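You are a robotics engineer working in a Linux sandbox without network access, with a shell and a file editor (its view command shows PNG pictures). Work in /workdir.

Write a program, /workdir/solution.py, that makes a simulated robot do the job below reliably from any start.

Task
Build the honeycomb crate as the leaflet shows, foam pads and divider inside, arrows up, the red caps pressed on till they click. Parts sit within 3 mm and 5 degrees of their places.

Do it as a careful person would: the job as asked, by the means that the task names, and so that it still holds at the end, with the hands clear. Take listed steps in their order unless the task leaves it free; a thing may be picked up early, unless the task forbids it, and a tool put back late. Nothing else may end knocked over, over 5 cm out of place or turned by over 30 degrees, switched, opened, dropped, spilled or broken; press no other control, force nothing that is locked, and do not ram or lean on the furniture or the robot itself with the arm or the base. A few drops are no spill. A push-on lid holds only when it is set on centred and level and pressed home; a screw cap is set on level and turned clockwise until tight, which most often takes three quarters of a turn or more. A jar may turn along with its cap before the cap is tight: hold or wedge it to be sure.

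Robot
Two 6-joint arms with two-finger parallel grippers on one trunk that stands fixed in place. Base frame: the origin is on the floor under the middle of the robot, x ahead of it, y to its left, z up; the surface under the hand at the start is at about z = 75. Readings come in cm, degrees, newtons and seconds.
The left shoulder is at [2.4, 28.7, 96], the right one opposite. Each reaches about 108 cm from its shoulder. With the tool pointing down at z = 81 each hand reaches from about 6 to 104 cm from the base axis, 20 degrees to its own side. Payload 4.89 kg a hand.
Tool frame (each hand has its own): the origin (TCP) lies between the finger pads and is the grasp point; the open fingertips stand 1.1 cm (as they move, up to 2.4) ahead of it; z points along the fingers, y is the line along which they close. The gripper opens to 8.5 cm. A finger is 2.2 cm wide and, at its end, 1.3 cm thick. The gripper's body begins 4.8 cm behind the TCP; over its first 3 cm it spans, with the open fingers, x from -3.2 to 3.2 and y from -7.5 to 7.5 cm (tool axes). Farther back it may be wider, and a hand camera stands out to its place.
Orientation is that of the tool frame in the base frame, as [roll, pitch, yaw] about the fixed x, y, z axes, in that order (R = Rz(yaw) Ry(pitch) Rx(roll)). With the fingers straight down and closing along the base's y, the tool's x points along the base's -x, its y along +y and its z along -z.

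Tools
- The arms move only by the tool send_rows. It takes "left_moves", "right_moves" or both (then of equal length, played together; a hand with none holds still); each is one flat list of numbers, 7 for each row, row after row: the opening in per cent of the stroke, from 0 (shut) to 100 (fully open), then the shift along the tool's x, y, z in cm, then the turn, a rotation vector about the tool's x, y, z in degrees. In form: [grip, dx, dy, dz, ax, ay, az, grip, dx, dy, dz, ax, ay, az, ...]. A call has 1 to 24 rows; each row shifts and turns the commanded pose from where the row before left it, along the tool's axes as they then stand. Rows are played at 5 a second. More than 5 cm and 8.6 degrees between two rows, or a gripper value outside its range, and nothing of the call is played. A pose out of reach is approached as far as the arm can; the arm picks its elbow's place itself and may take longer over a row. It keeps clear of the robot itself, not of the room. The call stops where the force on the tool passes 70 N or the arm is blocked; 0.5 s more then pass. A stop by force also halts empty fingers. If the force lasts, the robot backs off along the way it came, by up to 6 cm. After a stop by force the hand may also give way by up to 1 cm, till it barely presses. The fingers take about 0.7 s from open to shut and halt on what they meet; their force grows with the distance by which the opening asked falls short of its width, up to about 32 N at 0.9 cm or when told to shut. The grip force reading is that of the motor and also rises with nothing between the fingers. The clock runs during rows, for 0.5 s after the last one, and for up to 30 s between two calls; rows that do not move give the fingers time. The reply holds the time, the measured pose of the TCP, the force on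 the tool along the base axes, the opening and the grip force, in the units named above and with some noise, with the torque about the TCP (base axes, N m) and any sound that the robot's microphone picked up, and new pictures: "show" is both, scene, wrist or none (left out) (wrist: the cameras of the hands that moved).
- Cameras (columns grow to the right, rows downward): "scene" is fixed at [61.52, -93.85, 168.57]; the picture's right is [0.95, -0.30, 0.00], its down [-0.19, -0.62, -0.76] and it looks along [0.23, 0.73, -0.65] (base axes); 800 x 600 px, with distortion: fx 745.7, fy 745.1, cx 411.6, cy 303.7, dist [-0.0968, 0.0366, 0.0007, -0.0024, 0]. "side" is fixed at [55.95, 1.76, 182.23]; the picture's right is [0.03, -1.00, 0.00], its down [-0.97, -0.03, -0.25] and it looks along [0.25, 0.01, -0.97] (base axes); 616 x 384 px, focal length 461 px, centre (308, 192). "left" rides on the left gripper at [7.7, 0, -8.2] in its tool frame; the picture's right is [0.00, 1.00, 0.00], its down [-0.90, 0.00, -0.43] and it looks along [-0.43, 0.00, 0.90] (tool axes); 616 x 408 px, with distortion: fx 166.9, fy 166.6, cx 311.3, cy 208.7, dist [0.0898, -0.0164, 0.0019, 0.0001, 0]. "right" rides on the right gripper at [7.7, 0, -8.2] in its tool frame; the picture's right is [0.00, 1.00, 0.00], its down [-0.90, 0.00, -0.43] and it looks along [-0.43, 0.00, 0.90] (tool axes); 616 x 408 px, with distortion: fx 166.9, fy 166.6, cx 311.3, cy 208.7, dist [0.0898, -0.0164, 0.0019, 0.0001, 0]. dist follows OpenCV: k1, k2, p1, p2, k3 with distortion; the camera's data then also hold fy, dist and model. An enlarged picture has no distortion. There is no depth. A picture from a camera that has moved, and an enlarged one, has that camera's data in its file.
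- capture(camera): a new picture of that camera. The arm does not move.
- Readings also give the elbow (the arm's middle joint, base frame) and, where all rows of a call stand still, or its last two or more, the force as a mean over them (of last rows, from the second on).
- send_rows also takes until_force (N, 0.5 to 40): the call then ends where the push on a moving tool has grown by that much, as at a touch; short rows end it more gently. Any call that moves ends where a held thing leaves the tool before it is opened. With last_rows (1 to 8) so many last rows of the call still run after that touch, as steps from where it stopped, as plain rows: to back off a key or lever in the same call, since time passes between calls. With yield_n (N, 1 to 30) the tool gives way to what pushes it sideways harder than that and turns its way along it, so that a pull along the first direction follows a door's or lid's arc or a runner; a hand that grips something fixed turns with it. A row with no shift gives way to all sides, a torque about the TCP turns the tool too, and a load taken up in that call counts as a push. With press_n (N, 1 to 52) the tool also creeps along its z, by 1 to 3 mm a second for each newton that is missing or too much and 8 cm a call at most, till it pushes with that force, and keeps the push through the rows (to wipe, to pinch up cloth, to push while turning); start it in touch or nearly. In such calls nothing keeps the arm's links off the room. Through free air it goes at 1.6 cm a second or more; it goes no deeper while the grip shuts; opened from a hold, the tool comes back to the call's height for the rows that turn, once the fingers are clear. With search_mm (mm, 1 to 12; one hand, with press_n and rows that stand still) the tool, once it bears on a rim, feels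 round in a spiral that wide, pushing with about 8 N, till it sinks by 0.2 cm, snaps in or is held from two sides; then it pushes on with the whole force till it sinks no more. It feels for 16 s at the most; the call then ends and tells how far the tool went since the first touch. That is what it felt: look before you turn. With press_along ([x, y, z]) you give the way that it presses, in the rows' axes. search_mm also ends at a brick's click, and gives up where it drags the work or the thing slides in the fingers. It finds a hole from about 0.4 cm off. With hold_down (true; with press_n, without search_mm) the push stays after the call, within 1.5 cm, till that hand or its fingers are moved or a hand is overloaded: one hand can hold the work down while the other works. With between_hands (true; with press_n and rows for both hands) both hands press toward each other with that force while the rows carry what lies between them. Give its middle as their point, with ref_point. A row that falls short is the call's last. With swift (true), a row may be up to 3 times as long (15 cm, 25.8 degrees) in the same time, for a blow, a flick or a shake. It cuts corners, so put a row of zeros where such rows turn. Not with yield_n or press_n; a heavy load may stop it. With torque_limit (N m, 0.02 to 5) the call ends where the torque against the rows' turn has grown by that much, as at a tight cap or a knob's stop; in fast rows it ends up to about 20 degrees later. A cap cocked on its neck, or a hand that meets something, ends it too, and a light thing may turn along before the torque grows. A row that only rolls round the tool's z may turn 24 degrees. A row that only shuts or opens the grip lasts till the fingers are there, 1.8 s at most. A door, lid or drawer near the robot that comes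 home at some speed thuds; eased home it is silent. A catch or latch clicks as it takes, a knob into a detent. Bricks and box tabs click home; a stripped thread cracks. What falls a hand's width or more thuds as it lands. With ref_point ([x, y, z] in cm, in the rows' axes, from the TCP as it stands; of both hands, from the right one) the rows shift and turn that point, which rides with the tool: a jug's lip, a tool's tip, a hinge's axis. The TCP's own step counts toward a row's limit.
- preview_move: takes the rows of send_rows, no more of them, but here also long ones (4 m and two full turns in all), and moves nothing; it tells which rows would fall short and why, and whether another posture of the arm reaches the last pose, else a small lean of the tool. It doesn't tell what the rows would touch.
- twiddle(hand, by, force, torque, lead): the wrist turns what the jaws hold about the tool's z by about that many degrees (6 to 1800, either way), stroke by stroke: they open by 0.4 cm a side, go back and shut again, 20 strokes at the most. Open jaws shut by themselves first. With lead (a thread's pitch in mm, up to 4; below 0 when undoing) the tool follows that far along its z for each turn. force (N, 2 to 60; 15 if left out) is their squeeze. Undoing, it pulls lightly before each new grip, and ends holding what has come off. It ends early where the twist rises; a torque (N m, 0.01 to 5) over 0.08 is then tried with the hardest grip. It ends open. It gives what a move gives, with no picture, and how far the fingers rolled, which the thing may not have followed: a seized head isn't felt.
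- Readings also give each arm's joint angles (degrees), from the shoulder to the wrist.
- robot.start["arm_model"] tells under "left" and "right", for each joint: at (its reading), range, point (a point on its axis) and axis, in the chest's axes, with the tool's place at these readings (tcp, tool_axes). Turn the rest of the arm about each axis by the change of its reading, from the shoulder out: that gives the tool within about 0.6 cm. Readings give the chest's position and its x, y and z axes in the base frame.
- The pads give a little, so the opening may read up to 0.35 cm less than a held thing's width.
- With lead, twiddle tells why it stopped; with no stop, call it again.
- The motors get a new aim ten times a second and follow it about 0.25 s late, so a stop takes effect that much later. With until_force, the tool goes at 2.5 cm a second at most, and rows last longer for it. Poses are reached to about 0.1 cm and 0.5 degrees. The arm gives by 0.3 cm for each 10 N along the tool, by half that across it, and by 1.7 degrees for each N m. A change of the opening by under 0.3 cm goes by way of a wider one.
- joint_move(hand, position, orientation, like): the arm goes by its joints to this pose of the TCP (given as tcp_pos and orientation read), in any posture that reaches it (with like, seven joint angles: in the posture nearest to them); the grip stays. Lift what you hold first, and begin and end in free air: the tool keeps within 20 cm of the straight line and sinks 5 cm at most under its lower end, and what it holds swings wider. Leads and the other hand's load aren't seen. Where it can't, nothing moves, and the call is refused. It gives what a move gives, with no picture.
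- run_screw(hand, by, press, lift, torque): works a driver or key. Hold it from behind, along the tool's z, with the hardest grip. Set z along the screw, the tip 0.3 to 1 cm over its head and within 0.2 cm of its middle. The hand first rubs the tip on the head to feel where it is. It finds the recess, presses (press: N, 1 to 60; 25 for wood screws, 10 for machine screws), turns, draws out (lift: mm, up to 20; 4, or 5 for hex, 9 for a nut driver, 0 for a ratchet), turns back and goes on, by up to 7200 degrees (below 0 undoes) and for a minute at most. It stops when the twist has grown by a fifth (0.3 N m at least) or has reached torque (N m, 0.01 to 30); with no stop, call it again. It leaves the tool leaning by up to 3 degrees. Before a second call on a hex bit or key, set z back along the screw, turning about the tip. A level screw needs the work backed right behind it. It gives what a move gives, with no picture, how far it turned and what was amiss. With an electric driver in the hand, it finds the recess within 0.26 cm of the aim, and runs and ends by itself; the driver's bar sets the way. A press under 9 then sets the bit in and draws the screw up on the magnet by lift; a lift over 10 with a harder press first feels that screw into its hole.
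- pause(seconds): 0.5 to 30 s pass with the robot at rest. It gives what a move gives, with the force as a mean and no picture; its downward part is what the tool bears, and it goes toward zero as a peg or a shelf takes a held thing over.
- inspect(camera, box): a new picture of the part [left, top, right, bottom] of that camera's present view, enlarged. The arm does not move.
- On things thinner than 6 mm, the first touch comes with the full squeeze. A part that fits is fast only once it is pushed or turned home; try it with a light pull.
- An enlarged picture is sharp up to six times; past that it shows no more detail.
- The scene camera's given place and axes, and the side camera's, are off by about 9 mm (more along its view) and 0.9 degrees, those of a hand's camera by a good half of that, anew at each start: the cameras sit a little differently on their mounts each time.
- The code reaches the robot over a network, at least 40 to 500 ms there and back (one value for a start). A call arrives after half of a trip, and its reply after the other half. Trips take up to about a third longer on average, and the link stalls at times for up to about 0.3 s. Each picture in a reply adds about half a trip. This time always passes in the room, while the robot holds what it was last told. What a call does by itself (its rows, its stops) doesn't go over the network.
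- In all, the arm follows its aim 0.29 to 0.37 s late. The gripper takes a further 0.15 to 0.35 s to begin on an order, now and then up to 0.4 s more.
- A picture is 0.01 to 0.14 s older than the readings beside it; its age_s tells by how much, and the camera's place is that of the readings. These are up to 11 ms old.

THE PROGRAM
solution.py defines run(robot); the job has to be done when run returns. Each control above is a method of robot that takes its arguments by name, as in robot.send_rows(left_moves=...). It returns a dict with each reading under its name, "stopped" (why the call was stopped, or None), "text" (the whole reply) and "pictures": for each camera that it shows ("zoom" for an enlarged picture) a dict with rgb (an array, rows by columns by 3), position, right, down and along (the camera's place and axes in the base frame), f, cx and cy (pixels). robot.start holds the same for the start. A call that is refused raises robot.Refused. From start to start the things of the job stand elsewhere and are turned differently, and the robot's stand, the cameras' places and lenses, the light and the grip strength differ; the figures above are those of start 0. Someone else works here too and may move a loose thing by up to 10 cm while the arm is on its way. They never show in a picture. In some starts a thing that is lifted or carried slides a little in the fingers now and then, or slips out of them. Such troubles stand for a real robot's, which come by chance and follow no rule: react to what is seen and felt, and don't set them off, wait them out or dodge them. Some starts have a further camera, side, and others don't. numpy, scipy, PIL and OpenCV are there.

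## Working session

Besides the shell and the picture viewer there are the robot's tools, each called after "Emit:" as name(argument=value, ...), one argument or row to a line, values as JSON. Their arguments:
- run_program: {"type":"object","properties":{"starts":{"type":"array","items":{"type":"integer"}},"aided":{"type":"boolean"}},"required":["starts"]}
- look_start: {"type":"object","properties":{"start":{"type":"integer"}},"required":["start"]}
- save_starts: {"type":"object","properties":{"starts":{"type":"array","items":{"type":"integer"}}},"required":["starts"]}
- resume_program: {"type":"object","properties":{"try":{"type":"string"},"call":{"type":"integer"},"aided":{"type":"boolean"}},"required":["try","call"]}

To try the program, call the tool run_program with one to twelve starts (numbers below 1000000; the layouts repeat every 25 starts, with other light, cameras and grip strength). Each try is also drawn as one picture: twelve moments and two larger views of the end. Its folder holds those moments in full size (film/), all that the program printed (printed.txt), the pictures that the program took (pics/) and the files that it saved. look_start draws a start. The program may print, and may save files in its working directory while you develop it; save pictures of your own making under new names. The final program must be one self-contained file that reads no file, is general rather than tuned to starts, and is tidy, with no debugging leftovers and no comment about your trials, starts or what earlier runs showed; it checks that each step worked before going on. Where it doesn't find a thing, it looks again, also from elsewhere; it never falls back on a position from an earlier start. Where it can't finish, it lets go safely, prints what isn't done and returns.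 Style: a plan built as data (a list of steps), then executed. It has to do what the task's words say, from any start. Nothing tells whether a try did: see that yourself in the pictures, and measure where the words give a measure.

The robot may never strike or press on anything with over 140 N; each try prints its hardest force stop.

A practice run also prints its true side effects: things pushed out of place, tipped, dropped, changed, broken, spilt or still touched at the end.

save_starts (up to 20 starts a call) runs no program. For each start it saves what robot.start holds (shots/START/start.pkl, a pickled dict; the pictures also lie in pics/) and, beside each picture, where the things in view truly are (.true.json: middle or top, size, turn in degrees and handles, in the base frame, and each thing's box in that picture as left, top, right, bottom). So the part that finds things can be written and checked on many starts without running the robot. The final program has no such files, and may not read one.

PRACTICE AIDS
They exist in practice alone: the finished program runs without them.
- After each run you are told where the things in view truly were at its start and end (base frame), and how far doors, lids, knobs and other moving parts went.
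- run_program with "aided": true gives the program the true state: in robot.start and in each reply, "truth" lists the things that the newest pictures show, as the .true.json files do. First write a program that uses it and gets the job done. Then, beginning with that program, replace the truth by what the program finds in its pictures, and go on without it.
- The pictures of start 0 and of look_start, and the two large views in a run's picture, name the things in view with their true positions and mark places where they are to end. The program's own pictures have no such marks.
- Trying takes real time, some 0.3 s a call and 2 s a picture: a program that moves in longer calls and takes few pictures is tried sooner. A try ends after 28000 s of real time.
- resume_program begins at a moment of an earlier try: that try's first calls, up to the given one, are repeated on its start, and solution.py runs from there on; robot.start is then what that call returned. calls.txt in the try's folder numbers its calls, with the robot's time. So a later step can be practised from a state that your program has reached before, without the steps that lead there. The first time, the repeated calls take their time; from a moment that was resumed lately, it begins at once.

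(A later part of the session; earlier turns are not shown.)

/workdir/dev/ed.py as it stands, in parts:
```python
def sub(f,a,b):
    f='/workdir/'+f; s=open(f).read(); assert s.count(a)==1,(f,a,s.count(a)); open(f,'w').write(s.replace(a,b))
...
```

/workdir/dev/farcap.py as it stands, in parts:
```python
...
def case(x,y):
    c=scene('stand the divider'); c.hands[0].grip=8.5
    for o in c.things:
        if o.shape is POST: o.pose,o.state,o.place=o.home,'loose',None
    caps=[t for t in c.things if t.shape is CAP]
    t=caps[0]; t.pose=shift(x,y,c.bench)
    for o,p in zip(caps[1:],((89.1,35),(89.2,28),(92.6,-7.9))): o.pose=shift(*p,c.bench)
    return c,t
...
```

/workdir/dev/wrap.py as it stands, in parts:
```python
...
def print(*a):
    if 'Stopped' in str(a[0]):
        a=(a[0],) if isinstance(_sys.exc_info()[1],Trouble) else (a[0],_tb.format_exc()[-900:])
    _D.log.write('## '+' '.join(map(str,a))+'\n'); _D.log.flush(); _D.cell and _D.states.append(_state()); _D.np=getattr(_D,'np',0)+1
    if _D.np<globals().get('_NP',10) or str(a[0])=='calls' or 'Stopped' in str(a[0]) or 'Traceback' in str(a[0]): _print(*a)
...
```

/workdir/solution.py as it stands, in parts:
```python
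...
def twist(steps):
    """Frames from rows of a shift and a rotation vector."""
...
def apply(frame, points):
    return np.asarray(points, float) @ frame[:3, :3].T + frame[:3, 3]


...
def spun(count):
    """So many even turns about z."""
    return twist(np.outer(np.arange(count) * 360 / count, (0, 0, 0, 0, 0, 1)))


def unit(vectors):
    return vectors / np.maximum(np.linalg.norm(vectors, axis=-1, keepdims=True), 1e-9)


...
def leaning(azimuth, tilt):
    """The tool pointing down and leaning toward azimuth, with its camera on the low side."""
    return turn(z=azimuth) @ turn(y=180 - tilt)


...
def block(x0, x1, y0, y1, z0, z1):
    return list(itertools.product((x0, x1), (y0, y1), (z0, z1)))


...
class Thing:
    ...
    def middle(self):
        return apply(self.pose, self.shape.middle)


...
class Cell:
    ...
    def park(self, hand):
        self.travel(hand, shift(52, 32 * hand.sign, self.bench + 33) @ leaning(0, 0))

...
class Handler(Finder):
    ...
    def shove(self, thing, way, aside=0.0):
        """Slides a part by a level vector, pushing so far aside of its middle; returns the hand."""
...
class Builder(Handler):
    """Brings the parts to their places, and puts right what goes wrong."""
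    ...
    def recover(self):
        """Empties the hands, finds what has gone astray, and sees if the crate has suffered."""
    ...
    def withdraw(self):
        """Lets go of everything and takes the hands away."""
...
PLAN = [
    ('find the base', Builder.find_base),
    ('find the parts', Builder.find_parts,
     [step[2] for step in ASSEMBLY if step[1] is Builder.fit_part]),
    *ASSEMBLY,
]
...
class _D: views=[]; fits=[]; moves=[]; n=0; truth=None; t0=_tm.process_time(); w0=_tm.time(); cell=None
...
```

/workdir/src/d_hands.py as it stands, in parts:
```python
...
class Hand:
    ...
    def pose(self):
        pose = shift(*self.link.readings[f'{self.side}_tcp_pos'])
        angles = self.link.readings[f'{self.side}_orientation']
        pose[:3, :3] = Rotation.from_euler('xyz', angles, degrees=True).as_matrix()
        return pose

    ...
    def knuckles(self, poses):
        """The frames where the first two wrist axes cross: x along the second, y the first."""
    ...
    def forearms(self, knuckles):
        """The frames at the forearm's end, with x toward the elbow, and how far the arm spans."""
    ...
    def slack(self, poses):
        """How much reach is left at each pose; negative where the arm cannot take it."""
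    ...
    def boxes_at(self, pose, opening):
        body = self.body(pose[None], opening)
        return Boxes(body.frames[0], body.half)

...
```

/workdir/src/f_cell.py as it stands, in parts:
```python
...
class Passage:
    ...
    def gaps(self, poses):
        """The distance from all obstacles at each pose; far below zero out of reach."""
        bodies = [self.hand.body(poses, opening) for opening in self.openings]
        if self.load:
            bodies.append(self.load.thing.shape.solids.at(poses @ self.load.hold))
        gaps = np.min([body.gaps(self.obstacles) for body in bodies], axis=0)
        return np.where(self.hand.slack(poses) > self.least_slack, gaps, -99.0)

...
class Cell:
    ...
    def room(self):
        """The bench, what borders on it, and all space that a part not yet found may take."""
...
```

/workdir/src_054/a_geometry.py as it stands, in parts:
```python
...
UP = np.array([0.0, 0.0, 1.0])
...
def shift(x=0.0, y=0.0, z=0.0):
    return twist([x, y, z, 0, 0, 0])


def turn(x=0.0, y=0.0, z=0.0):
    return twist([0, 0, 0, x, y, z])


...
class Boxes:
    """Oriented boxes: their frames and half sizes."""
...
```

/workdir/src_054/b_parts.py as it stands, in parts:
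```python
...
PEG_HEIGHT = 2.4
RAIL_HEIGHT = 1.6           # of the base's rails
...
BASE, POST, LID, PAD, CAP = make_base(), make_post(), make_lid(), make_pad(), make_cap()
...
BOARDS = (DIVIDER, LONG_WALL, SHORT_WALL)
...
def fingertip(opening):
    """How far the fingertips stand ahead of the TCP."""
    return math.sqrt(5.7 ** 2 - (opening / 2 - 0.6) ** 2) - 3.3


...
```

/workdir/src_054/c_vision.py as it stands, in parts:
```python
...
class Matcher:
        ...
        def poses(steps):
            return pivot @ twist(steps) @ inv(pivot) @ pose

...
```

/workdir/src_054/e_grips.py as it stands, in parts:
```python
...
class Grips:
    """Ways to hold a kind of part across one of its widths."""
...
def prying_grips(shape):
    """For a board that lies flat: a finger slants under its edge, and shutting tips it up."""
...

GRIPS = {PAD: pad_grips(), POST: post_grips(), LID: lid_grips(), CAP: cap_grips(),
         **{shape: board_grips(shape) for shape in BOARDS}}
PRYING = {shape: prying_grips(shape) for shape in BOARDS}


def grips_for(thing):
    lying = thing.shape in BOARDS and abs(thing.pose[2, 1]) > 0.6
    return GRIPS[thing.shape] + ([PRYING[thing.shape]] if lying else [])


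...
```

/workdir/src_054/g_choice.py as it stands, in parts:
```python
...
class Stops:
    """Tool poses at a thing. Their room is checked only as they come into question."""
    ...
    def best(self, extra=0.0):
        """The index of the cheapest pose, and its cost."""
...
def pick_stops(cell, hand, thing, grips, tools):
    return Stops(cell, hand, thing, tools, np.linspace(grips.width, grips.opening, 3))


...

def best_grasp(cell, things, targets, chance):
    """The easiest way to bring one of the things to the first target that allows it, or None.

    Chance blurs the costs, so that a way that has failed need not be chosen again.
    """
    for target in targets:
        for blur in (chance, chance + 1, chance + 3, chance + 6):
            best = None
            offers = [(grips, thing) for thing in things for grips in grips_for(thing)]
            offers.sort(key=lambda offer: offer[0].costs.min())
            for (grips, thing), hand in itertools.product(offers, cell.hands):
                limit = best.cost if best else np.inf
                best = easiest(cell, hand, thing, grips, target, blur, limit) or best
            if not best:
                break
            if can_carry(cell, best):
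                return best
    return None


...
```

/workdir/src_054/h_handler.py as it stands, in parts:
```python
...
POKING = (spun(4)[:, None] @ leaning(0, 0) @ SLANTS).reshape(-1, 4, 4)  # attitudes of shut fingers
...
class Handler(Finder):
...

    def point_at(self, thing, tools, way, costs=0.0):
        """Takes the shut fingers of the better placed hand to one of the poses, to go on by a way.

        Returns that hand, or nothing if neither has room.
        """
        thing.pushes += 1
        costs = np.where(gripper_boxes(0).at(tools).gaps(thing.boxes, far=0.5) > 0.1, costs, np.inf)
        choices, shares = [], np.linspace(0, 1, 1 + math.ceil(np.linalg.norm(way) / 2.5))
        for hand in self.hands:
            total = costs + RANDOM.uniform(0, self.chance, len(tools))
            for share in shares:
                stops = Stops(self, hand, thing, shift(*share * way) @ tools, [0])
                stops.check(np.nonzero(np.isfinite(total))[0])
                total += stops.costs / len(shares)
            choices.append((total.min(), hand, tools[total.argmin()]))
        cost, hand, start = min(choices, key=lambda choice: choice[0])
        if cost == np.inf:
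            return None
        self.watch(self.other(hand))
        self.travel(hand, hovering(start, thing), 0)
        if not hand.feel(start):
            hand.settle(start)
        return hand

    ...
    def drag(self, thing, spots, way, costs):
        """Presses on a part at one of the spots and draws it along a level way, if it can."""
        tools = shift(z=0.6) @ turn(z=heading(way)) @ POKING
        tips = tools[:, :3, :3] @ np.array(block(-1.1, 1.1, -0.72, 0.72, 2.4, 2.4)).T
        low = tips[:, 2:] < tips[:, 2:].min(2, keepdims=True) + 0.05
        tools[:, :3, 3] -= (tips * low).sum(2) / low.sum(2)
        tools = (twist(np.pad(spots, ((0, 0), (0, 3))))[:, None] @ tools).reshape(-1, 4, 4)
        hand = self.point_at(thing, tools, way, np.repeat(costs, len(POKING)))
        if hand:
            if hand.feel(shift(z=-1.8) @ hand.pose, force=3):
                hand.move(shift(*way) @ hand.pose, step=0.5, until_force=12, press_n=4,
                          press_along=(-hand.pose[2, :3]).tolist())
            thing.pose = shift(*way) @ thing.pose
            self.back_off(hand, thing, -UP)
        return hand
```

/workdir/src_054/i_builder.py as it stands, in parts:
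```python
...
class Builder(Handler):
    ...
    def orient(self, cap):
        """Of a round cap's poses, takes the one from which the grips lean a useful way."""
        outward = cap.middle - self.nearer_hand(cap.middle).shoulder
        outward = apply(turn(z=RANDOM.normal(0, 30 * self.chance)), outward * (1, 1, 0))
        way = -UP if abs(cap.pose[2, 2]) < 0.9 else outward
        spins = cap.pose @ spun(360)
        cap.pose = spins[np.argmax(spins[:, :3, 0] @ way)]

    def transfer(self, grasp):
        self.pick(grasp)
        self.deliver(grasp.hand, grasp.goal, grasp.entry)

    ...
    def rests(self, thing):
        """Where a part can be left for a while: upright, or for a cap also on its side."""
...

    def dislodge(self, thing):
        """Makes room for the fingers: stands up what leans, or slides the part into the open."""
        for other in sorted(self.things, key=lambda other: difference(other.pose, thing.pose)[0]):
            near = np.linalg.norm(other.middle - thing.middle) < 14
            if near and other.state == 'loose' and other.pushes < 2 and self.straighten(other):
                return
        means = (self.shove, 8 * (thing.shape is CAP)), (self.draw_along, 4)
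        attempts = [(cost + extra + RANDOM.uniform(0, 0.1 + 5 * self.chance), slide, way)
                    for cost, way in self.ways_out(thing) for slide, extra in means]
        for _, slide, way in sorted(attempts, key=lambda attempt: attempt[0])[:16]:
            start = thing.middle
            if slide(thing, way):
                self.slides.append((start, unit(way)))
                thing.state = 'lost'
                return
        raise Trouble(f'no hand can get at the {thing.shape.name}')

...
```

Emit:
run_program(
  starts=[345],
  aided=true,
)

```text
start 345: the program ran to its end; ended at 246 s after 107 calls; force stops 0; side effects: none; picture: runs/061_start345/film.png
truly, at the start (base frame, cm): corner post middle [90.5, -16.0, 82.1], turned -90.0 degrees; corner post middle [90.5, -20.0, 82.1], turned 0.0 degrees; corner post middle [89.5, -25.0, 82.1], turned 90.0 degrees; corner post middle [89.5, -31.0, 82.1], turned 180.0 degrees; short wall middle [66.4, -24.5, 80.8], turned -90.0 degrees; short wall middle [69.7, -24.5, 80.8], turned -90.0 degrees; white divider middle [73.0, -24.5, 80.0], turned -90.0 degrees; long wall middle [76.3, -24.5, 80.8], turned -90.0 degrees; long wall middle [79.6, -24.5, 80.8], turned -90.0 degrees; foam pad middle [90.7, 32.6, 76.0], turned -90.0 degrees; foam pad middle [97.8, 33.4, 76.0], turned -93.0 degrees; crate lid middle [74.8, 34.5, 77.2], turned -85.0 degrees; corner cap middle [90.8, 13.3, 75.9], turned 9.0 degrees; corner cap middle [91.3, 6.2, 75.9], turned -26.0 degrees; corner cap middle [95.3, 0.5, 75.9], turned 11.0 degrees; corner cap middle [92.6, -7.9, 75.9], turned 38.0 degrees
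truly, at the end (base frame, cm): corner post middle [90.5, -16.0, 82.1], turned -90.0 degrees; corner post middle [90.5, -20.0, 82.1], turned 0.0 degrees; corner post middle [89.5, -25.0, 82.1], turned 90.0 degrees; corner post middle [89.5, -31.0, 82.1], turned 180.0 degrees; short wall middle [66.4, -24.5, 80.8], turned -90.0 degrees; short wall middle [69.7, -24.5, 80.8], turned -90.0 degrees; white divider middle [73.0, -24.5, 80.0], turned -90.0 degrees; long wall middle [76.3, -24.5, 80.8], turned -90.0 degrees; long wall middle [79.6, -24.5, 80.8], turned -90.0 degrees; foam pad middle [90.7, 32.6, 76.0], turned -90.0 degrees; foam pad middle [97.8, 33.4, 76.0], turned -93.0 degrees; crate lid middle [74.8, 34.5, 77.2], turned -85.0 degrees; corner cap middle [90.8, 13.3, 75.9], turned 9.0 degrees; corner cap middle [91.3, 6.2, 75.9], turned -26.0 degrees; corner cap middle [104.9, 0.0, 75.9], turned 2.0 degrees; corner cap middle [92.6, -7.9, 75.9], turned 38.0 degrees
shoved 3 True (array([101.8,   0.2,  75.9]), 0)
shoved 0 True (array([103.9,   0. ,  75.9]), 0)
shoved 0 True (array([104.2,  -0.1,  75.9]), 0)
shoved 0 True (array([104.3,   0. ,  75.9]), 0)
drag [-4.05  0.  ] -> (array([104.9,   0. ,  75.9]), 0)
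drag [0.   5.55] -> (array([104.9,   0. ,  75.9]), 0)
drag [-4.05  0.  ] -> (array([104.9,   0. ,  75.9]), 0)
drag [0.   5.55] -> (array([104.9,   0. ,  75.9]), 0)
drag [0.   5.55] -> (array([104.9,   0. ,  75.9]), 0)
drag [-4.05  0.14] -> (array([104.9,   0. ,  75.9]), 0)
calls 107 pictures 0 cpu 11 clock 245.0 wall 123 threads 1
```

```bash
cd /workdir; cut -c1-200 runs/061_start345/log.txt | head -70
```

```text
1 t=2.7 left rows=9  p=[51.96, 31.72, 107.88] o=[180.0, 0.0, 180.0] w=8.52 F=[ 0.8  0.3 -1.2]  
2 t=5.2 right rows=7  p=[51.98, -31.97, 108.07] o=[-180.0, 0.0, -180.0] w=8.53 F=[0.  0.1 0.6]  
3 t=9.9 right rows=13  p=[55.51, -15.56, 112.45] o=[-179.8, 35.0, -134.7] w=8.53 F=[0.3 0.2 0.4]  
4 t=17.1 left rows=24  p=[81.5, 8.66, 89.73] o=[163.0, -10.2, 45.1] w=0.0 F=[ 0.1 -0.1 -0.2]  
5 t=20.0 left rows=9  p=[91.23, 0.82, 83.56] o=[179.9, -29.8, -1.8] w=0.0 F=[0.5 0.3 0.2]  
6 t=22.5 left rows=7 10 p=[91.28, 0.57, 80.5] o=[179.9, -29.8, -1.8] w=0.0 F=[ 0.1 -0.1 -0.1]  
7 t=24.8 left rows=6 6 p=[91.32, 0.82, 77.94] o=[179.9, -29.8, -1.8] w=0.0 F=[-0.6 -0.3  0.3]  
8 t=26.1 left rows=1 6 p=[91.32, 0.56, 77.95] o=[179.9, -29.8, -1.8] w=0.0 F=[-0.6  0.1  0.2]  
9 t=30.2 left rows=15 8 p=[98.23, 0.32, 78.04] o=[179.9, -29.8, -1.8] w=0.0 F=[-0.2 -0.4  0.2]  
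10 t=31.6 left rows=2 20 p=[97.68, 0.29, 78.09] o=[179.9, -29.9, -1.8] w=0.0 F=[ 0.2  0.3 -0.1]  
11 t=34.3 left rows=8 10 p=[97.76, 0.37, 81.39] o=[179.9, -29.8, -1.8] w=0.0 F=[-0.7  0.5 -0.4]  
12 t=37.3 left rows=9  p=[89.85, 0.37, 91.48] o=[179.9, -29.8, -1.8] w=0.0 F=[ 0.3 -0.1  0. ]  
## shoved 3 True (array([101.8,   0.2,  75.9]), 0)
14 t=44.1 left rows=24  p=[93.29, 0.71, 87.1] o=[173.0, 32.7, 141.4] w=0.0 F=[0.7 0.2 0.1]  
15 t=49.9 left rows=24  p=[97.0, 1.05, 82.54] o=[-165.4, -35.3, -69.7] w=0.0 F=[ 0.5  0.6 -0.2]  
16 t=52.0 left rows=5  p=[97.54, 1.1, 81.88] o=[179.9, -40.2, -44.9] w=0.0 F=[-0.1  0.  -0.9]  
17 t=53.7 left rows=3 10 p=[97.67, 0.98, 80.48] o=[179.9, -40.2, -44.9] w=0.0 F=[ 0.4 -0.5  0.1]  
18 t=56.0 left rows=6 6 p=[97.51, 1.07, 77.78] o=[179.9, -40.2, -44.9] w=0.0 F=[ 0.5 -0.6 -0.6]  
19 t=57.2 left rows=1 6 p=[97.62, 1.1, 77.9] o=[179.9, -40.2, -44.9] w=0.0 F=[0.7 0.5 0.2]  
20 t=59.9 left rows=8 8 p=[100.52, 1.09, 78.09] o=[179.9, -40.2, -44.9] w=0.0 F=[-0.5 -0.4  1.1] stopped in row 8 (left hand): the force on the tool changed by as much as was asked; the commanded pose
21 t=61.4 left rows=2 20 p=[99.91, 1.08, 78.03] o=[179.9, -40.2, -44.9] w=0.0 F=[0.1 0.1 0.2]  
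22 t=63.5 left rows=5 10 p=[99.9, 1.08, 80.52] o=[179.9, -40.1, -44.9] w=0.0 F=[-0.1  0.1  0.1]  
23 t=66.5 left rows=9  p=[91.94, 1.07, 90.38] o=[179.9, -40.2, -44.9] w=0.0 F=[-0.7 -0.2  0.2]  
## shoved 0 True (array([103.9,   0. ,  75.9]), 0)
25 t=70.3 left rows=9  p=[99.35, 0.03, 80.48] o=[-179.8, -40.2, -33.7] w=0.0 F=[ 0.2 -0.7 -0.4]  
26 t=72.7 left rows=6 6 p=[99.61, 0.01, 77.9] o=[-179.8, -40.2, -33.7] w=0.0 F=[0.5 0.3 0.7]  
27 t=74.0 left rows=1 6 p=[99.62, 0.02, 77.85] o=[-179.8, -40.2, -33.7] w=0.0 F=[-0.3  0.  -0.2]  
28 t=75.2 left rows=1 6 p=[99.46, -0.04, 78.0] o=[-179.8, -40.2, -33.7] w=0.0 F=[ 0.2  0.4 -0.2]  
29 t=77.1 left rows=3 8 p=[100.4, 0.14, 77.95] o=[-179.8, -40.2, -33.7] w=0.0 F=[-0.7 -0.4  0.2] stopped in row 3 (left hand): the force on the tool changed by as much as was asked; the commanded pose
30 t=78.6 left rows=2 20 p=[99.87, 0.07, 77.94] o=[-179.8, -40.3, -33.7] w=0.0 F=[-0.4  0.6 -0.7]  
31 t=80.9 left rows=6 10 p=[99.92, 0.08, 80.33] o=[-179.8, -40.2, -33.7] w=0.0 F=[-0.2  0.3  0.1]  
32 t=83.9 left rows=9  p=[91.94, 0.07, 90.42] o=[-179.8, -40.2, -33.7] w=0.0 F=[-0.3 -0.8  0. ]  
## shoved 0 True (array([104.2,  -0.1,  75.9]), 0)
34 t=89.1 left rows=16  p=[98.36, -0.66, 82.41] o=[-140.1, -0.1, -111.7] w=0.0 F=[ 0.6 -0.1 -0.1]  
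35 t=91.4 left rows=6 10 p=[98.64, -0.54, 79.52] o=[-140.1, -0.1, -111.6] w=0.0 F=[ 0.   0.9 -0.1]  
36 t=93.5 left rows=5 6 p=[99.76, -1.1, 77.73] o=[-140.2, -0.1, -111.6] w=0.0 F=[-0.6  0.4 -0.2]  
37 t=94.8 left rows=1 6 p=[99.67, -1.12, 77.99] o=[-140.1, -0.1, -111.6] w=0.0 F=[ 0.3 -1.2 -0.6]  
38 t=96.6 left rows=3 8 p=[100.67, -0.63, 78.08] o=[-140.1, -0.1, -111.6] w=0.0 F=[0.1 0.2 0.2]  
39 t=98.0 left rows=2 20 p=[100.16, -0.83, 78.05] o=[-140.1, -0.1, -111.6] w=0.0 F=[-0.1 -0.1  0.5]  
40 t=100.1 left rows=5 10 p=[98.77, -0.27, 79.96] o=[-140.1, -0.1, -111.6] w=0.0 F=[-0.2  0.7 -0.1]  
41 t=102.8 left rows=8  p=[90.86, -0.17, 90.02] o=[-140.1, -0.1, -111.6] w=0.0 F=[ 0.3  0.1 -0.4]  
## shoved 0 True (array([104.3,   0. ,  75.9]), 0)
## drag [104.3   0.   75.9]
43 t=107.8 left rows=9  p=[101.08, 0.9, 83.07] o=[-140.6, -28.0, -100.1] w=0.0 F=[0.1 0.8 0. ]  
44 t=109.8 left rows=4 10 p=[101.28, 0.73, 81.37] o=[-140.6, -28.0, -100.1] w=0.0 F=[ 0.  -0.1 -1.2]  
45 t=111.7 left rows=4 6 p=[102.6, 0.6, 80.05] o=[-140.6, -28.0, -100.1] w=0.0 F=[ 0.7  0.7 -0.5]  
46 t=113.0 left rows=1 6 p=[102.43, 0.68, 79.93] o=[-140.6, -28.0, -100.1] w=0.0 F=[ 0.1 -0.1 -0.1]  
47 t=114.6 left rows=4 3 p=[102.43, 0.67, 79.41] o=[-140.6, -28.0, -100.1] w=0.0 F=[0.3 0.1 0.5] stopped in row 3 (left hand): the force on the tool changed by as much as was asked; the commanded pose
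48 t=117.5 left rows=9 12 p=[98.33, 0.61, 78.3] o=[-140.5, -28.0, -100.1] w=0.0 F=[-0.2 -0.4 -0.1]  
49 t=119.1 left rows=2 20 p=[98.34, 0.63, 78.83] o=[-140.6, -28.0, -100.1] w=0.0 F=[ 0.  -0.1 -0.3]  
50 t=122.0 left rows=9 10 p=[96.05, 1.11, 82.22] o=[-140.6, -28.0, -100.1] w=0.0 F=[-0.1  0.3  0.4]  
51 t=125.1 left rows=10  p=[87.81, 1.17, 93.84] o=[-140.6, -28.0, -100.1] w=0.0 F=[-1.   0.2  0.1]  
52 t=127.0 left rows=4 10 p=[88.21, 1.08, 92.15] o=[-140.6, -28.0, -100.1] w=0.0 F=[1.1 0.2 0.3]  
## drag [-4.05  0.  ] -> (array([104.9,   0. ,  75.9]), 0)
## drag [104.9   0.   75.9]
54 t=132.0 left rows=10  p=[101.66, 0.77, 82.9] o=[-140.6, -28.0, -100.1] w=0.0 F=[-0.7 -0.2 -0.4]  
55 t=133.8 left rows=3 10 p=[101.4, 1.07, 81.6] o=[-140.6, -28.0, -100.1] w=0.0 F=[0.4 0.2 0.1]  
56 t=135.8 left rows=5 6 p=[102.63, 0.78, 79.96] o=[-140.6, -28.0, -100.1] w=0.0 F=[0.1 0.5 0. ]  
57 t=137.2 left rows=1 6 p=[102.67, 0.68, 79.92] o=[-140.6, -28.0, -100.1] w=0.0 F=[ 0.4  0.  -0.7]  
58 t=139.1 left rows=4 3 p=[102.86, 0.64, 79.72] o=[-139.6, -28.0, -100.5] w=0.0 F=[ 0.6 -0.2 -0.2]  
59 t=141.8 left rows=12 12 p=[102.36, 1.08, 81.07] o=[-138.9, -27.9, -101.1] w=0.0 F=[0.1 0.5 0.1] stopped in row 5 (left hand): the arm was blocked (forearm on something outside); the commanded pose 
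60 t=143.3 left rows=2 20 p=[102.34, 1.08, 81.73] o=[-138.9, -27.9, -101.1] w=0.0 F=[-0.2  0.9 -0.1]  
61 t=144.9 left rows=2 10 p=[101.64, 1.3, 82.55] o=[-138.8, -27.9, -101.1] w=0.0 F=[-0.4 -0.6 -0.7]  
62 t=148.1 left rows=10  p=[93.75, 1.24, 94.06] o=[-138.9, -27.9, -101.1] w=0.0 F=[ 0.1 -0.5  0.5]  
63 t=150.0 left rows=4 10 p=[93.72, 1.27, 92.44] o=[-138.9, -27.9, -101.1] w=0.0 F=[ 0.8 -0.4 -0.5]  
## drag [0.   5.55] -> (array([104.9,   0. ,  75.9]), 0)
## drag [104.9   0.   75.9]
65 t=155.2 left rows=9  p=[101.38, 1.06, 83.1] o=[-140.6, -27.9, -100.1] w=0.0 F=[ 0.4 -0.4 -0.4]  
66 t=157.1 left rows=4 10 p=[101.36, 0.93, 81.58] o=[-140.6, -27.9, -100.1] w=0.0 F=[ 0.1 -1.3 -1.1]  
67 t=159.2 left rows=5 6 p=[102.47, 0.87, 80.0] o=[-140.6, -27.9, -100.1] w=0.0 F=[-0.1 -0.1  0. ]  
```

```bash
cd /workdir && cut -c1-200 runs/061_start345/log.txt | sed -n '71,130p' | grep -n "stopped\|##\| 3 p=\| 12 p=" ; python3 - <<'EOF'
import glob,cv2,numpy as np
fs=sorted(glob.glob('/workdir/runs/061_start345/film/*.png')); print([f.split('/')[-1] for f in fs])
ims=[]
for f in fs[5:11]:
    im=cv2.imread(f); h,w=im.shape[:2]; p=cv2.resize(im[int(.0*h):int(.82*h),int(.11*w):int(.93*w)],(480,360),interpolation=cv2.INTER_CUBIC); cv2.putText(p,f.split('/')[-1],(3,14),0,0.5,(0,255,255),2); ims.append(p)
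cv2.imwrite('/tmp/m.png',np.vstack([np.hstack(ims[:3]),np.hstack(ims[3:])]))
EOF
cat > /tmp/q.py <<'EOF'
exec(open('/workdir/dev/farcap.py').read().split("if __name__=='__main__' and sys.argv[0].endswith('farcap")[0])
c,t=case(104.9,.2); h=c.hands[0]
print(h.upper_arm,h.forearm,h.offset,h.wrist,h.length,h.shoulder,PEG_HEIGHT,RAIL_HEIGHT)
for p,o in (((102.67,.68,79.92),(-140.6,-28,-100.1)),((102.86,.64,79.72),(-139.6,-28,-100.5)),((102.43,.67,79.41),(-140.6,-28,-100.1)),((98.33,.61,78.3),(-140.6,-28,-100.1))):
    T=shift(*p); T[:3,:3]=Rotation.from_euler('xyz',o,degrees=True).as_matrix()
    k=h.knuckles(T[None]); f,s=h.forearms(k); b=h.boxes_at(T,0)
    print('knuckle',k[0,:3,3].round(1),'forearm end',f[0,:3,3].round(1),'slack',h.slack(T[None]).round(1),'axes',T[:3,:3].T.round(2).tolist())
    print('  gaps to base',[round(float(Boxes(b.frames[i:i+1][None],b.half[i:i+1]).gaps(c.base.boxes,far=9.)[0]),1) for i in range(len(b.half))])
EOF
python3 /tmp/q.py; grep -n "def gripper_boxes" -A22 src/*.py | cut -d- -f3- | head -40; grep -n "def fingertip" -A5 src/*.py
```

```text
3:70 t=163.6 left rows=4 3 p=[102.64, 0.75, 79.58] o=[-139.6, -27.8, -100.5] w=0.0 F=[-0.4  0.1  0. ]  
4:71 t=166.5 left rows=9 12 p=[98.75, 1.26, 77.6] o=[-140.2, -27.9, -99.9] w=0.0 F=[ 0.4 -2.1  1.2]  
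9:## drag [-4.05  0.  ] -> (array([104.9,   0. ,  75.9]), 0)
10:## drag [104.9   0.   75.9]
14:80 t=187.6 left rows=4 3 p=[102.91, 0.81, 79.58] o=[-140.4, -27.9, -101.5] w=0.0 F=[-0.3  0.3  0.2]  
15:81 t=190.3 left rows=12 12 p=[102.68, 1.68, 81.15] o=[-139.8, -27.8, -101.9] w=0.0 F=[ 0.6 -0.5 -0.7] stopped in row 5 (left hand): the arm was blocked (forearm on something outside); the commanded po
20:## drag [0.   5.55] -> (array([104.9,   0. ,  75.9]), 0)
21:## drag [104.9   0.   75.9]
25:90 t=209.2 left rows=4 3 p=[103.34, 0.31, 79.85] o=[-139.4, -27.9, -100.8] w=0.0 F=[1.2 1.  0.2]  
26:91 t=211.7 left rows=12 12 p=[103.0, -0.05, 81.12] o=[-138.9, -27.8, -101.2] w=0.0 F=[ 0.   0.5 -1.2] stopped in row 4 (left hand): the arm was blocked (forearm on something outside); the commanded po
31:## drag [0.   5.55] -> (array([104.9,   0. ,  75.9]), 0)
32:## drag [104.9   0.   75.9]
37:101 t=231.8 left rows=4 3 p=[103.02, 0.06, 79.72] o=[-139.7, -27.8, -102.7] w=0.0 F=[ 0.5  0.1 -0.1]  
38:102 t=234.7 left rows=9 12 p=[99.03, 0.54, 77.6] o=[-140.0, -27.9, -102.3] w=0.0 F=[2.4 0.9 3.9]  
43:## drag [-4.05  0.14] -> (array([104.9,   0. ,  75.9]), 0)
44:## calls 107 pictures 0 cpu 11 clock 245.0 wall 123 threads 1
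['00_0s.png', '01_23s.png', '02_44s.png', '03_62s.png', '04_79s.png', '05_92s.png', '06_118s.png', '07_136s.png', '08_159s.png', '09_188s.png', '10_220s.png', '11_246s.png']
42.50008319472369 39.19923584958427 -13.395128086274044 10.003118238848263 24.203420821692227 [ 5.99 42.   95.98] 2.4 1.6
knuckle [81.9 13.4 89.6] forearm end [84.5 26.6 89.6] slack [0.9] axes [[-0.15, -0.87, 0.47], [-0.81, -0.16, -0.56], [0.56, -0.47, -0.68]]
  gaps to base [9.0, 9.0, 9.0, 7.0, 9.0, 9.0, 9.0, 9.0, 9.0, 9.0, 9.0, 9.0, 9.0, 9.0, 9.0, 0.7, 1.2, 5.5, 9.0]
knuckle [82.  13.4 89. ] forearm end [84.6 26.5 89. ] slack [0.8] axes [[-0.16, -0.87, 0.47], [-0.8, -0.16, -0.57], [0.57, -0.47, -0.67]]
  gaps to base [9.0, 9.0, 9.0, 6.9, 9.0, 9.0, 9.0, 9.0, 9.0, 9.0, 9.0, 9.0, 9.0, 9.0, 9.0, 0.2, 0.7, 5.5, 9.0]
knuckle [81.7 13.4 89.1] forearm end [84.3 26.6 89.1] slack [1.1] axes [[-0.15, -0.87, 0.47], [-0.81, -0.16, -0.56], [0.56, -0.47, -0.68]]
  gaps to base [9.0, 9.0, 9.0, 6.5, 9.0, 9.0, 9.0, 9.0, 9.0, 9.0, 9.0, 9.0, 8.7, 9.0, 9.0, 0.5, 0.7, 5.5, 9.0]
knuckle [77.6 13.4 87.9] forearm end [80.4 26.5 87.9] slack [4.8] axes [[-0.15, -0.87, 0.47], [-0.81, -0.16, -0.56], [0.56, -0.47, -0.68]]
  gaps to base [9.0, 9.0, 8.4, 2.7, 8.1, 9.0, 9.0, 9.0, 9.0, 9.0, 7.1, 5.5, 4.8, 6.8, 8.4, -0.6, 2.0, 5.8, 9.0]
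src/b_parts.py:228:def gripper_boxes(opening):
    face, tip = opening / 2, fingertip(opening)
    swing = math.degrees(math.asin((face - 0.6) / 5.7))
    finger = Boxes.join([
        Boxes.spanning((-1.1, 1.1, face, face + 0.72, tip - 3.75, tip),
                       (-0.9, 0.9, face, face + 1.3, tip - 3.75, tip - 0.9),
                       (-1.4, 1.4, face, face + 3.1, tip - 5.0, tip - 3.35),
                       (-1.4, 1.4, 4.3, 7.5, -9, -3.4)),
        Boxes.spanning((-1.8, 1.8, -0.5, 0.6, 0, 6)).at(shift(0, 1.32, -7.2) @ turn(x=-swing))])
    body = Boxes.spanning((-2, 2, -3.4, 3.4, -5.9, -4.8), (-3.2, 3.2, -4.3, 4.3, -8, -5.9),
                          (-3.7, 3.7, -3.7, 3.7, -29, -8), (-5.6, 0, -2, 2, -12.3, -8.1))
    housing = Boxes.spanning((-2.3, 2.3, -1.3, 1.3, -3.2, -0.2)).at(CAMERA)
    return Boxes.join([finger, finger.at(turn(z=180)), body, housing])


src/b_parts.py:223:def fingertip(opening):
src/b_parts.py-224-    """How far the fingertips stand ahead of the TCP."""
src/b_parts.py-225-    return math.sqrt(5.7 ** 2 - (opening / 2 - 0.6) ** 2) - 3.3
src/b_parts.py-226-
src/b_parts.py-227-
src/b_parts.py-228-def gripper_boxes(opening):
```

View /tmp/m.png

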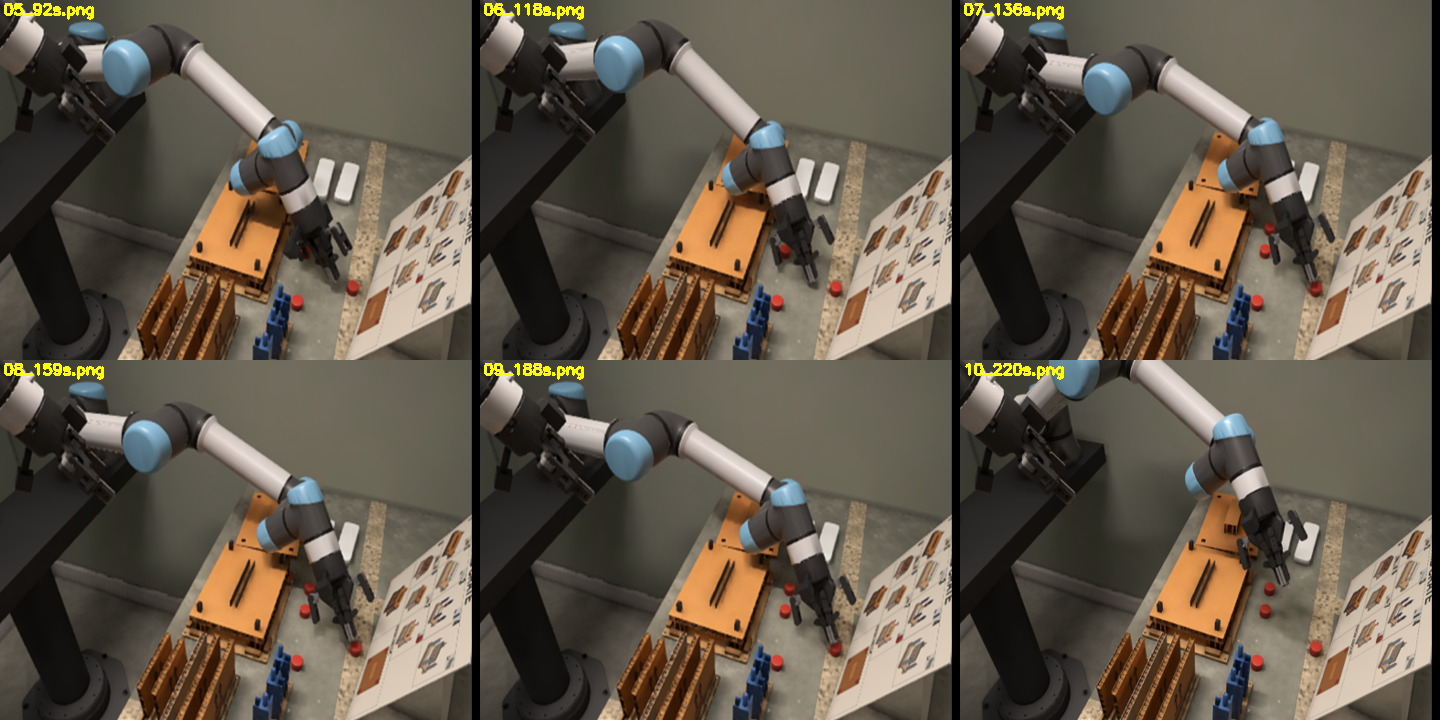

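```bash
cd /workdir && python3 - <<'EOF'
exec(open('dev/ed.py').read())
sub('src/e_grips.py', '''GRIPS = {PAD:''', '''def nipping_grips():
    """For a cap at the edge of reach: only the far corners of the fingertips close on it."""
    ways = [(turn(z=side) @ shift(beyond, 0, height) @ turn(y=180 - tilt)
             @ shift(1.1, 0, -fingertip(2.8)), 3 * (0.5 - beyond) + 2 * abs(height - 1.6))
            for side, tilt, beyond, height in itertools.product(
                range(0, 360, 6), range(28, 50, 3), (0.5, 0.2, -0.1), (1.5, 1.7, 1.9))]
    tools, costs = map(np.array, zip(*ways))
    return Grips(2.8, 4.6, 4.6, tools, costs, tools)


GRIPS = {PAD:''')
sub('src/e_grips.py', '''PRYING = {shape: prying_grips(shape) for shape in BOARDS}
''', '''PRYING = {shape: prying_grips(shape) for shape in BOARDS}
NIPPING = nipping_grips()
''')
sub('src/g_choice.py', '''def best_grasp(cell, things, targets, chance):''', '''def best_grasp(cell, things, targets, chance, families=grips_for):''')
sub('src/g_choice.py', '''for thing in things for grips in grips_for(thing)]
            offers''', '''for thing in things for grips in families(thing)]
            offers''')
sub('src/h_handler.py', '''    def point_at(self, thing, tools, way, costs=0.0):
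        """Takes the shut fingers of the better placed hand to one of the poses, to go on by a way.

        Returns that hand, or nothing if neither has room.''', '''    def point_at(self, thing, tools, way, costs=0.0, sink=0.0):
        """Takes the shut fingers of the better placed hand to one of the poses.

        From there they are to sink, and go on by a way. Returns that hand, if either has room.''')
sub('src/h_handler.py', '''Stops(self, hand, thing, shift(*share * way) @ tools, [0])''', '''Stops(self, hand, thing, shift(*share * way - sink * UP) @ tools, [0])''')
sub('src/h_handler.py', '''np.repeat(costs, len(POKING)))''', '''np.repeat(costs, len(POKING)), sink=0.6)''')
sub('src/i_builder.py', '''    def dislodge(self, thing):
        """Makes room for the fingers: stands up what leans, or slides the part into the open."""
''', '''    def fetch(self, thing):
        """Nips a standing cap that no full grip reaches, and sets it nearer; tells if it has."""
        standing = thing.shape is CAP and thing.pose[2, 2] > 0.99
        grasp = standing and best_grasp(self, [thing], self.rests(thing)[:1], self.chance,
                                        lambda _: [NIPPING])
        if grasp:
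            self.transfer(grasp)
        return bool(grasp)

    def dislodge(self, thing):
        """Makes room for the fingers: stands up what leans, or gets the part into the open."""
        if self.fetch(thing):
            return
''')
EOF
dev/build.sh final; head -c 400 dev/t.py; cat > /tmp/q.py <<'EOF'
exec(open('/workdir/dev/farcap.py').read().split("if __name__=='__main__' and sys.argv[0].endswith('farcap")[0])
def ok(c,t,fam):
    c.orient(t)
    for g in fam:
        for h in c.hands:
            p=pick_stops(c,h,t,g,t.pose@g.approaches); i,cost=p.best()
            if cost<np.inf: return True
    return False
for y in (-8,-4,0,4,8,12):
    r=[]
    for fam in (GRIPS[CAP],[NIPPING]):
        lo,hi=98,110
        for _ in range(6):
            m=(lo+hi)/2; c,t=case(m,y)
            if ok(c,t,fam): lo=m
            else: hi=m
        r.append(round(lo,1))
    print(y,r,flush=True)
EOF
timeout 120 python3 /tmp/q.py
```

```text
2643 solution.py
import sys,glob,pickle,time
src=''.join(open(f).read() for f in sorted(glob.glob('/workdir/src/[a-z]_*.py')))
exec(compile(src,'sol','exec'),globals())
np.set_printoptions(precision=3,suppress=True,linewidth=170)
def tool_of(st,h):
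    T=np.eye(4); T[:3,3]=st[h+'_tcp_pos']; T[:3,:3]=Rotation.from_euler('xyz',st[h+'_orientation'],degrees=True).as_matrix(); return T
def load(f,h,cam):
    d=pickle.l-8 [104.8, 106.2]
-4 [103.4, 105.3]
0 [103.8, 104.8]
4 [105.3, 106.4]
8 [107.4, 108.5]
12 [108.7, 109.8]
```

```bash
cd /workdir && python3 - <<'EOF'
exec(open('dev/ed.py').read())
sub('src/e_grips.py', '''(0.5, 0.2, -0.1), (1.5, 1.7, 1.9))]''', '''(0.5, 0.2, -0.1, -0.4), (1.5, 1.7, 1.9))]''')
EOF
cat > dev/capnip.py <<'EOF'
_WALL=560; _NP=14
def _truth(robot):
    t=robot.capture(camera='scene')['truth']; return t['things'] if isinstance(t,dict) else t
def _script(robot):
    global POKING,TIPS
    b=Builder(robot)
    for _,action,*args in PLAN[:4]: action(b,*args)
    caps=[t for t in b.things if t.shape is CAP]
    cap=max(caps,key=lambda t:t.middle[0])
    def see():
        b.park(b.hands[0]); b.park(b.hands[1])
        ts=[t for t in _truth(robot) if t['name']=='corner cap']
        t=max(ts,key=lambda t:t['centre'][0])
        cap.pose=shift(*t['centre'][:2],b.bench); cap.state='loose'; return np.round(t['centre'],2)
    old=POKING,TIPS
    SL=twist([[0,0,0,x,y,0] for x in range(-50,51,10) for y in range(-50,51,10) if x*x+y*y<=52**2])
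    POKING=(spun(8)[:,None]@leaning(0,0)@SL).reshape(-1,4,4)
    TIPS=np.array([apply(tool, block(-1.1, 1.1, -1.1, 1.1, 1.4, 2.4)) for tool in POKING])
    goal=np.array([105.0,min(cap.middle[1],2)])
    for k in range(3):
        way=np.r_[goal-cap.middle[:2],0]
        if np.linalg.norm(way)<0.5: break
        for f in (0,.5,1,2,3):
            h=b.shove(cap,way-f*unit(way))
            if h: break
        if not h: break
        see()
    POKING,TIPS=old
    print('cap at',cap.middle); _D.log.write('== nip\n')
    for k in range(3):
        b.orient(cap); b.moves=k
        try: r=b.fetch(cap); print('fetch',r,cap.state,cap.middle)
        except Trouble as e: r=False; print('trouble',e); b.recover(); print('now',cap.middle)
        if r: break
    b.withdraw()
EOF
dev/build.sh && cat dev/capnip.py >> solution.py
```

```text
2744 solution.py
```

Emit:
run_program(
  starts=[345,335,334,313],
  aided=true,
)

```text
start 345: the program ran to its end; ended at 468 s after 164 calls; force stops 0; side effects: none; picture: runs/062_start345/film.png
truly, at the start (base frame, cm): corner post middle [90.5, -16.0, 82.1], turned -90.0 degrees; corner post middle [90.5, -20.0, 82.1], turned 0.0 degrees; corner post middle [89.5, -25.0, 82.1], turned 90.0 degrees; corner post middle [89.5, -31.0, 82.1], turned 180.0 degrees; short wall middle [66.4, -24.5, 80.8], turned -90.0 degrees; short wall middle [69.7, -24.5, 80.8], turned -90.0 degrees; white divider middle [73.0, -24.5, 80.0], turned -90.0 degrees; long wall middle [76.3, -24.5, 80.8], turned -90.0 degrees; long wall middle [79.6, -24.5, 80.8], turned -90.0 degrees; foam pad middle [90.7, 32.6, 76.0], turned -90.0 degrees; foam pad middle [97.8, 33.4, 76.0], turned -93.0 degrees; crate lid middle [74.8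, 34.5, 77.2], turned -85.0 degrees; corner cap middle [90.8, 13.3, 75.9], turned 9.0 degrees; corner cap middle [91.3, 6.2, 75.9], turned -26.0 degrees; corner cap middle [95.3, 0.5, 75.9], turned 11.0 degrees; corner cap middle [92.6, -7.9, 75.9], turned 38.0 degrees
truly, at the end (base frame, cm): corner post middle [90.5, -16.0, 82.1], turned -90.0 degrees; corner post middle [90.5, -20.0, 82.1], turned 0.0 degrees; corner post middle [89.5, -25.0, 82.1], turned 90.0 degrees; corner post middle [89.5, -31.0, 82.1], turned 180.0 degrees; short wall middle [66.4, -24.5, 80.8], turned -90.0 degrees; short wall middle [69.7, -24.5, 80.8], turned -90.0 degrees; white divider middle [73.0, -24.5, 80.0], turned -90.0 degrees; long wall middle [76.3, -24.5, 80.8], turned -90.0 degrees; long wall middle [79.6, -24.5, 80.8], turned -90.0 degrees; foam pad middle [78.9, 4.0, 81.3], turned -90.0 degrees; foam pad middle [71.5, 4.0, 81.3], turned -90.0 degrees; crate lid middle [74.8, 34.5, 77.2], turned -85.0 degrees; corner cap middle [90.8, 13.3, 75.9], turned 9.0 degrees; corner cap middle [91.3, 6.2, 75.9], turned -26.0 degrees; corner cap middle [99.9, -0.1, 75.9], turned -31.0 degrees; corner cap middle [92.6, -7.9, 75.9], turned 38.0 degrees
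cap at [104.4    0.4   75.93]
  #147 left [102.46, 1.49, 85.33] [ 0.2 -0.2 -0.7] stopped in row 5 (left hand): the held thing left the tool; the comman []
trouble the cap slipped out of the fingers
now [99.92 -0.05 75.93]
fetch False loose [99.92 -0.05 75.93]
fetch False loose [99.92 -0.05 75.93]
calls 164 pictures 44 cpu 57 clock 467.5 wall 280 threads 2

start 335: the program ran to its end; ended at 375 s after 167 calls; force stops 0; side effects: none; picture: runs/062_start335/film.png
truly, at the start (base frame, cm): corner post middle [90.5, -16.0, 82.1], turned -90.0 degrees; corner post middle [90.5, -20.0, 82.1], turned 0.0 degrees; corner post middle [89.5, -25.0, 82.1], turned 90.0 degrees; corner post middle [89.5, -31.0, 82.1], turned 180.0 degrees; short wall middle [66.4, -24.5, 80.8], turned -90.0 degrees; short wall middle [69.7, -24.5, 80.8], turned -90.0 degrees; white divider middle [73.0, -24.5, 80.0], turned -90.0 degrees; long wall middle [76.3, -24.5, 80.8], turned -90.0 degrees; long wall middle [79.6, -24.5, 80.8], turned -90.0 degrees; foam pad middle [88.7, 28.0, 76.0], turned -87.0 degrees; foam pad middle [97.0, 36.5, 76.0], turned -100.0 degrees; crate lid middle [73.5, 38.2, 77.2], turned -88.0 degrees; corner cap middle [92.2, 13.0, 75.9], turned -3.0 degrees; corner cap middle [95.6, 7.7, 75.9], turned -4.0 degrees; corner cap middle [91.6, 0.3, 75.9], turned -12.0 degrees; corner cap middle [97.9, -1.9, 75.9], turned -5.0 degrees
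truly, at the end (base frame, cm): corner post middle [90.5, -16.0, 82.1], turned -90.0 degrees; corner post middle [90.5, -20.0, 82.1], turned 0.0 degrees; corner post middle [89.5, -25.0, 82.1], turned 90.0 degrees; corner post middle [89.5, -31.0, 82.1], turned 180.0 degrees; short wall middle [66.4, -24.5, 80.8], turned -90.0 degrees; short wall middle [69.7, -24.5, 80.8], turned -90.0 degrees; white divider middle [73.0, -24.5, 80.0], turned -90.0 degrees; long wall middle [76.3, -24.5, 80.8], turned -90.0 degrees; long wall middle [79.6, -24.5, 80.8], turned -90.0 degrees; foam pad middle [78.8, 3.9, 81.3], turned -90.0 degrees; foam pad middle [71.5, 4.0, 81.3], turned -90.0 degrees; crate lid middle [73.5, 38.2, 77.2], turned -88.0 degrees; corner cap middle [92.2, 13.0, 75.9], turned -3.0 degrees; corner cap middle [95.6, 7.7, 75.9], turned -4.0 degrees; corner cap middle [91.6, 0.3, 75.9], turned -12.0 degrees; corner cap middle [104.6, -2.2, 75.9], turned -12.0 degrees
cap at [104.1   -1.9   75.89]
trouble the fingers did not get hold of the cap
now [104.65  -2.17  75.89]
fetch False loose [104.65  -2.17  75.89]
fetch False loose [104.65  -2.17  75.89]
calls 167 pictures 44 cpu 43 clock 375.1 wall 240 threads 2

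start 334: the program ran to its end; ended at 365 s after 145 calls; force stops 0; side effects: none; picture: runs/062_start334/film.png
truly, at the start (base frame, cm): corner post middle [90.5, -16.0, 82.1], turned -90.0 degrees; corner post middle [90.5, -20.0, 82.1], turned 0.0 degrees; corner post middle [89.5, -25.0, 82.1], turned 90.0 degrees; corner post middle [89.5, -31.0, 82.1], turned 180.0 degrees; short wall middle [66.4, -24.5, 80.8], turned -90.0 degrees; short wall middle [69.7, -24.5, 80.8], turned -90.0 degrees; white divider middle [73.0, -24.5, 80.0], turned -90.0 degrees; long wall middle [76.3, -24.5, 80.8], turned -90.0 degrees; long wall middle [79.6, -24.5, 80.8], turned -90.0 degrees; foam pad middle [87.8, 31.2, 76.0], turned -98.0 degrees; foam pad middle [96.5, 29.1, 76.0], turned -96.0 degrees; crate lid middle [73.0, 36.2, 77.2], turned -92.0 degrees; corner cap middle [92.8, 12.0, 75.9], turned 15.0 degrees; corner cap middle [90.0, 6.0, 75.9], turned -1.0 degrees; corner cap middle [95.5, 0.8, 75.9], turned 18.0 degrees; corner cap middle [96.6, -4.6, 75.9], turned 11.0 degrees
truly, at the end (base frame, cm): corner post middle [90.5, -16.0, 82.1], turned -90.0 degrees; corner post middle [90.5, -20.0, 82.1], turned 0.0 degrees; corner post middle [89.5, -25.0, 82.1], turned 90.0 degrees; corner post middle [89.5, -31.0, 82.1], turned 180.0 degrees; short wall middle [66.4, -24.5, 80.8], turned -90.0 degrees; short wall middle [69.7, -24.5, 80.8], turned -90.0 degrees; white divider middle [73.0, -24.5, 80.0], turned -90.0 degrees; long wall middle [76.3, -24.5, 80.8], turned -90.0 degrees; long wall middle [79.6, -24.5, 80.8], turned -90.0 degrees; foam pad middle [78.9, 3.8, 81.3], turned -90.0 degrees; foam pad middle [71.6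, 4.1, 81.3], turned -90.0 degrees; crate lid middle [73.0, 36.2, 77.2], turned -92.0 degrees; corner cap middle [92.8, 12.0, 75.9], turned 15.0 degrees; corner cap middle [90.0, 6.0, 75.9], turned -1.0 degrees; corner cap middle [95.5, 0.8, 75.9], turned 18.0 degrees; corner cap middle [104.3, -4.7, 75.9], turned 10.0 degrees
cap at [104.3   -4.7   75.91]
fetch False loose [104.3   -4.7   75.91]
fetch False loose [104.3   -4.7   75.91]
fetch False loose [104.3   -4.7   75.91]
calls 145 pictures 36 cpu 36 clock 364.0 wall 219 threads 2

start 313: the program ran to its end; ended at 391 s after 167 calls; force stops 0; side effects: none; picture: runs/062_start313/film.png
truly, at the start (base frame, cm): corner post middle [90.5, -16.0, 82.1], turned -90.0 degrees; corner post middle [90.5, -20.0, 82.1], turned 0.0 degrees; corner post middle [89.5, -25.0, 82.1], turned 90.0 degrees; corner post middle [89.5, -31.0, 82.1], turned 180.0 degrees; short wall middle [66.4, -24.5, 80.8], turned -90.0 degrees; short wall middle [69.7, -24.5, 80.8], turned -90.0 degrees; white divider middle [73.0, -24.5, 80.0], turned -90.0 degrees; long wall middle [76.3, -24.5, 80.8], turned -90.0 degrees; long wall middle [79.6, -24.5, 80.8], turned -90.0 degrees; foam pad middle [89.2, 31.7, 76.0], turned -94.0 degrees; foam pad middle [96.4, 31.5, 76.0], turned -92.0 degrees; crate lid middle [74.9, 36.1, 77.2], turned -92.0 degrees; corner cap middle [96.8, 2.5, 75.9], turned 3.0 degrees; corner cap middle [91.4, 12.6, 75.9], turned -21.0 degrees; corner cap middle [89.9, 7.2, 75.9], turned -17.0 degrees; corner cap middle [93.9, -6.7, 75.9], turned -2.0 degrees
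truly, at the end (base frame, cm): corner post middle [90.5, -16.0, 82.1], turned -90.0 degrees; corner post middle [90.5, -20.0, 82.1], turned 0.0 degrees; corner post middle [89.5, -25.0, 82.1], turned 90.0 degrees; corner post middle [89.5, -31.0, 82.1], turned 180.0 degrees; short wall middle [66.4, -24.5, 80.8], turned -90.0 degrees; short wall middle [69.7, -24.5, 80.8], turned -90.0 degrees; white divider middle [73.0, -24.5, 80.0], turned -90.0 degrees; long wall middle [76.3, -24.5, 80.8], turned -90.0 degrees; long wall middle [79.6, -24.5, 80.8], turned -90.0 degrees; foam pad middle [78.9, 3.9, 81.3], turned -90.0 degrees; foam pad middle [71.6, 4.0, 81.3], turned -90.0 degrees; crate lid middle [74.9, 36.1, 77.2], turned -92.0 degrees; corner cap middle [89.2, 33.9, 75.9], turned 37.0 degrees; corner cap middle [91.4, 12.6, 75.9], turned -21.0 degrees; corner cap middle [89.9, 7.2, 75.9], turned -17.0 degrees; corner cap middle [93.9, -6.7, 75.9], turned -2.0 degrees
cap at [104.7    1.9   75.82]
fetch True loose [89.21 33.97 75.82]
calls 167 pictures 44 cpu 40 clock 390.7 wall 245 threads 2
```

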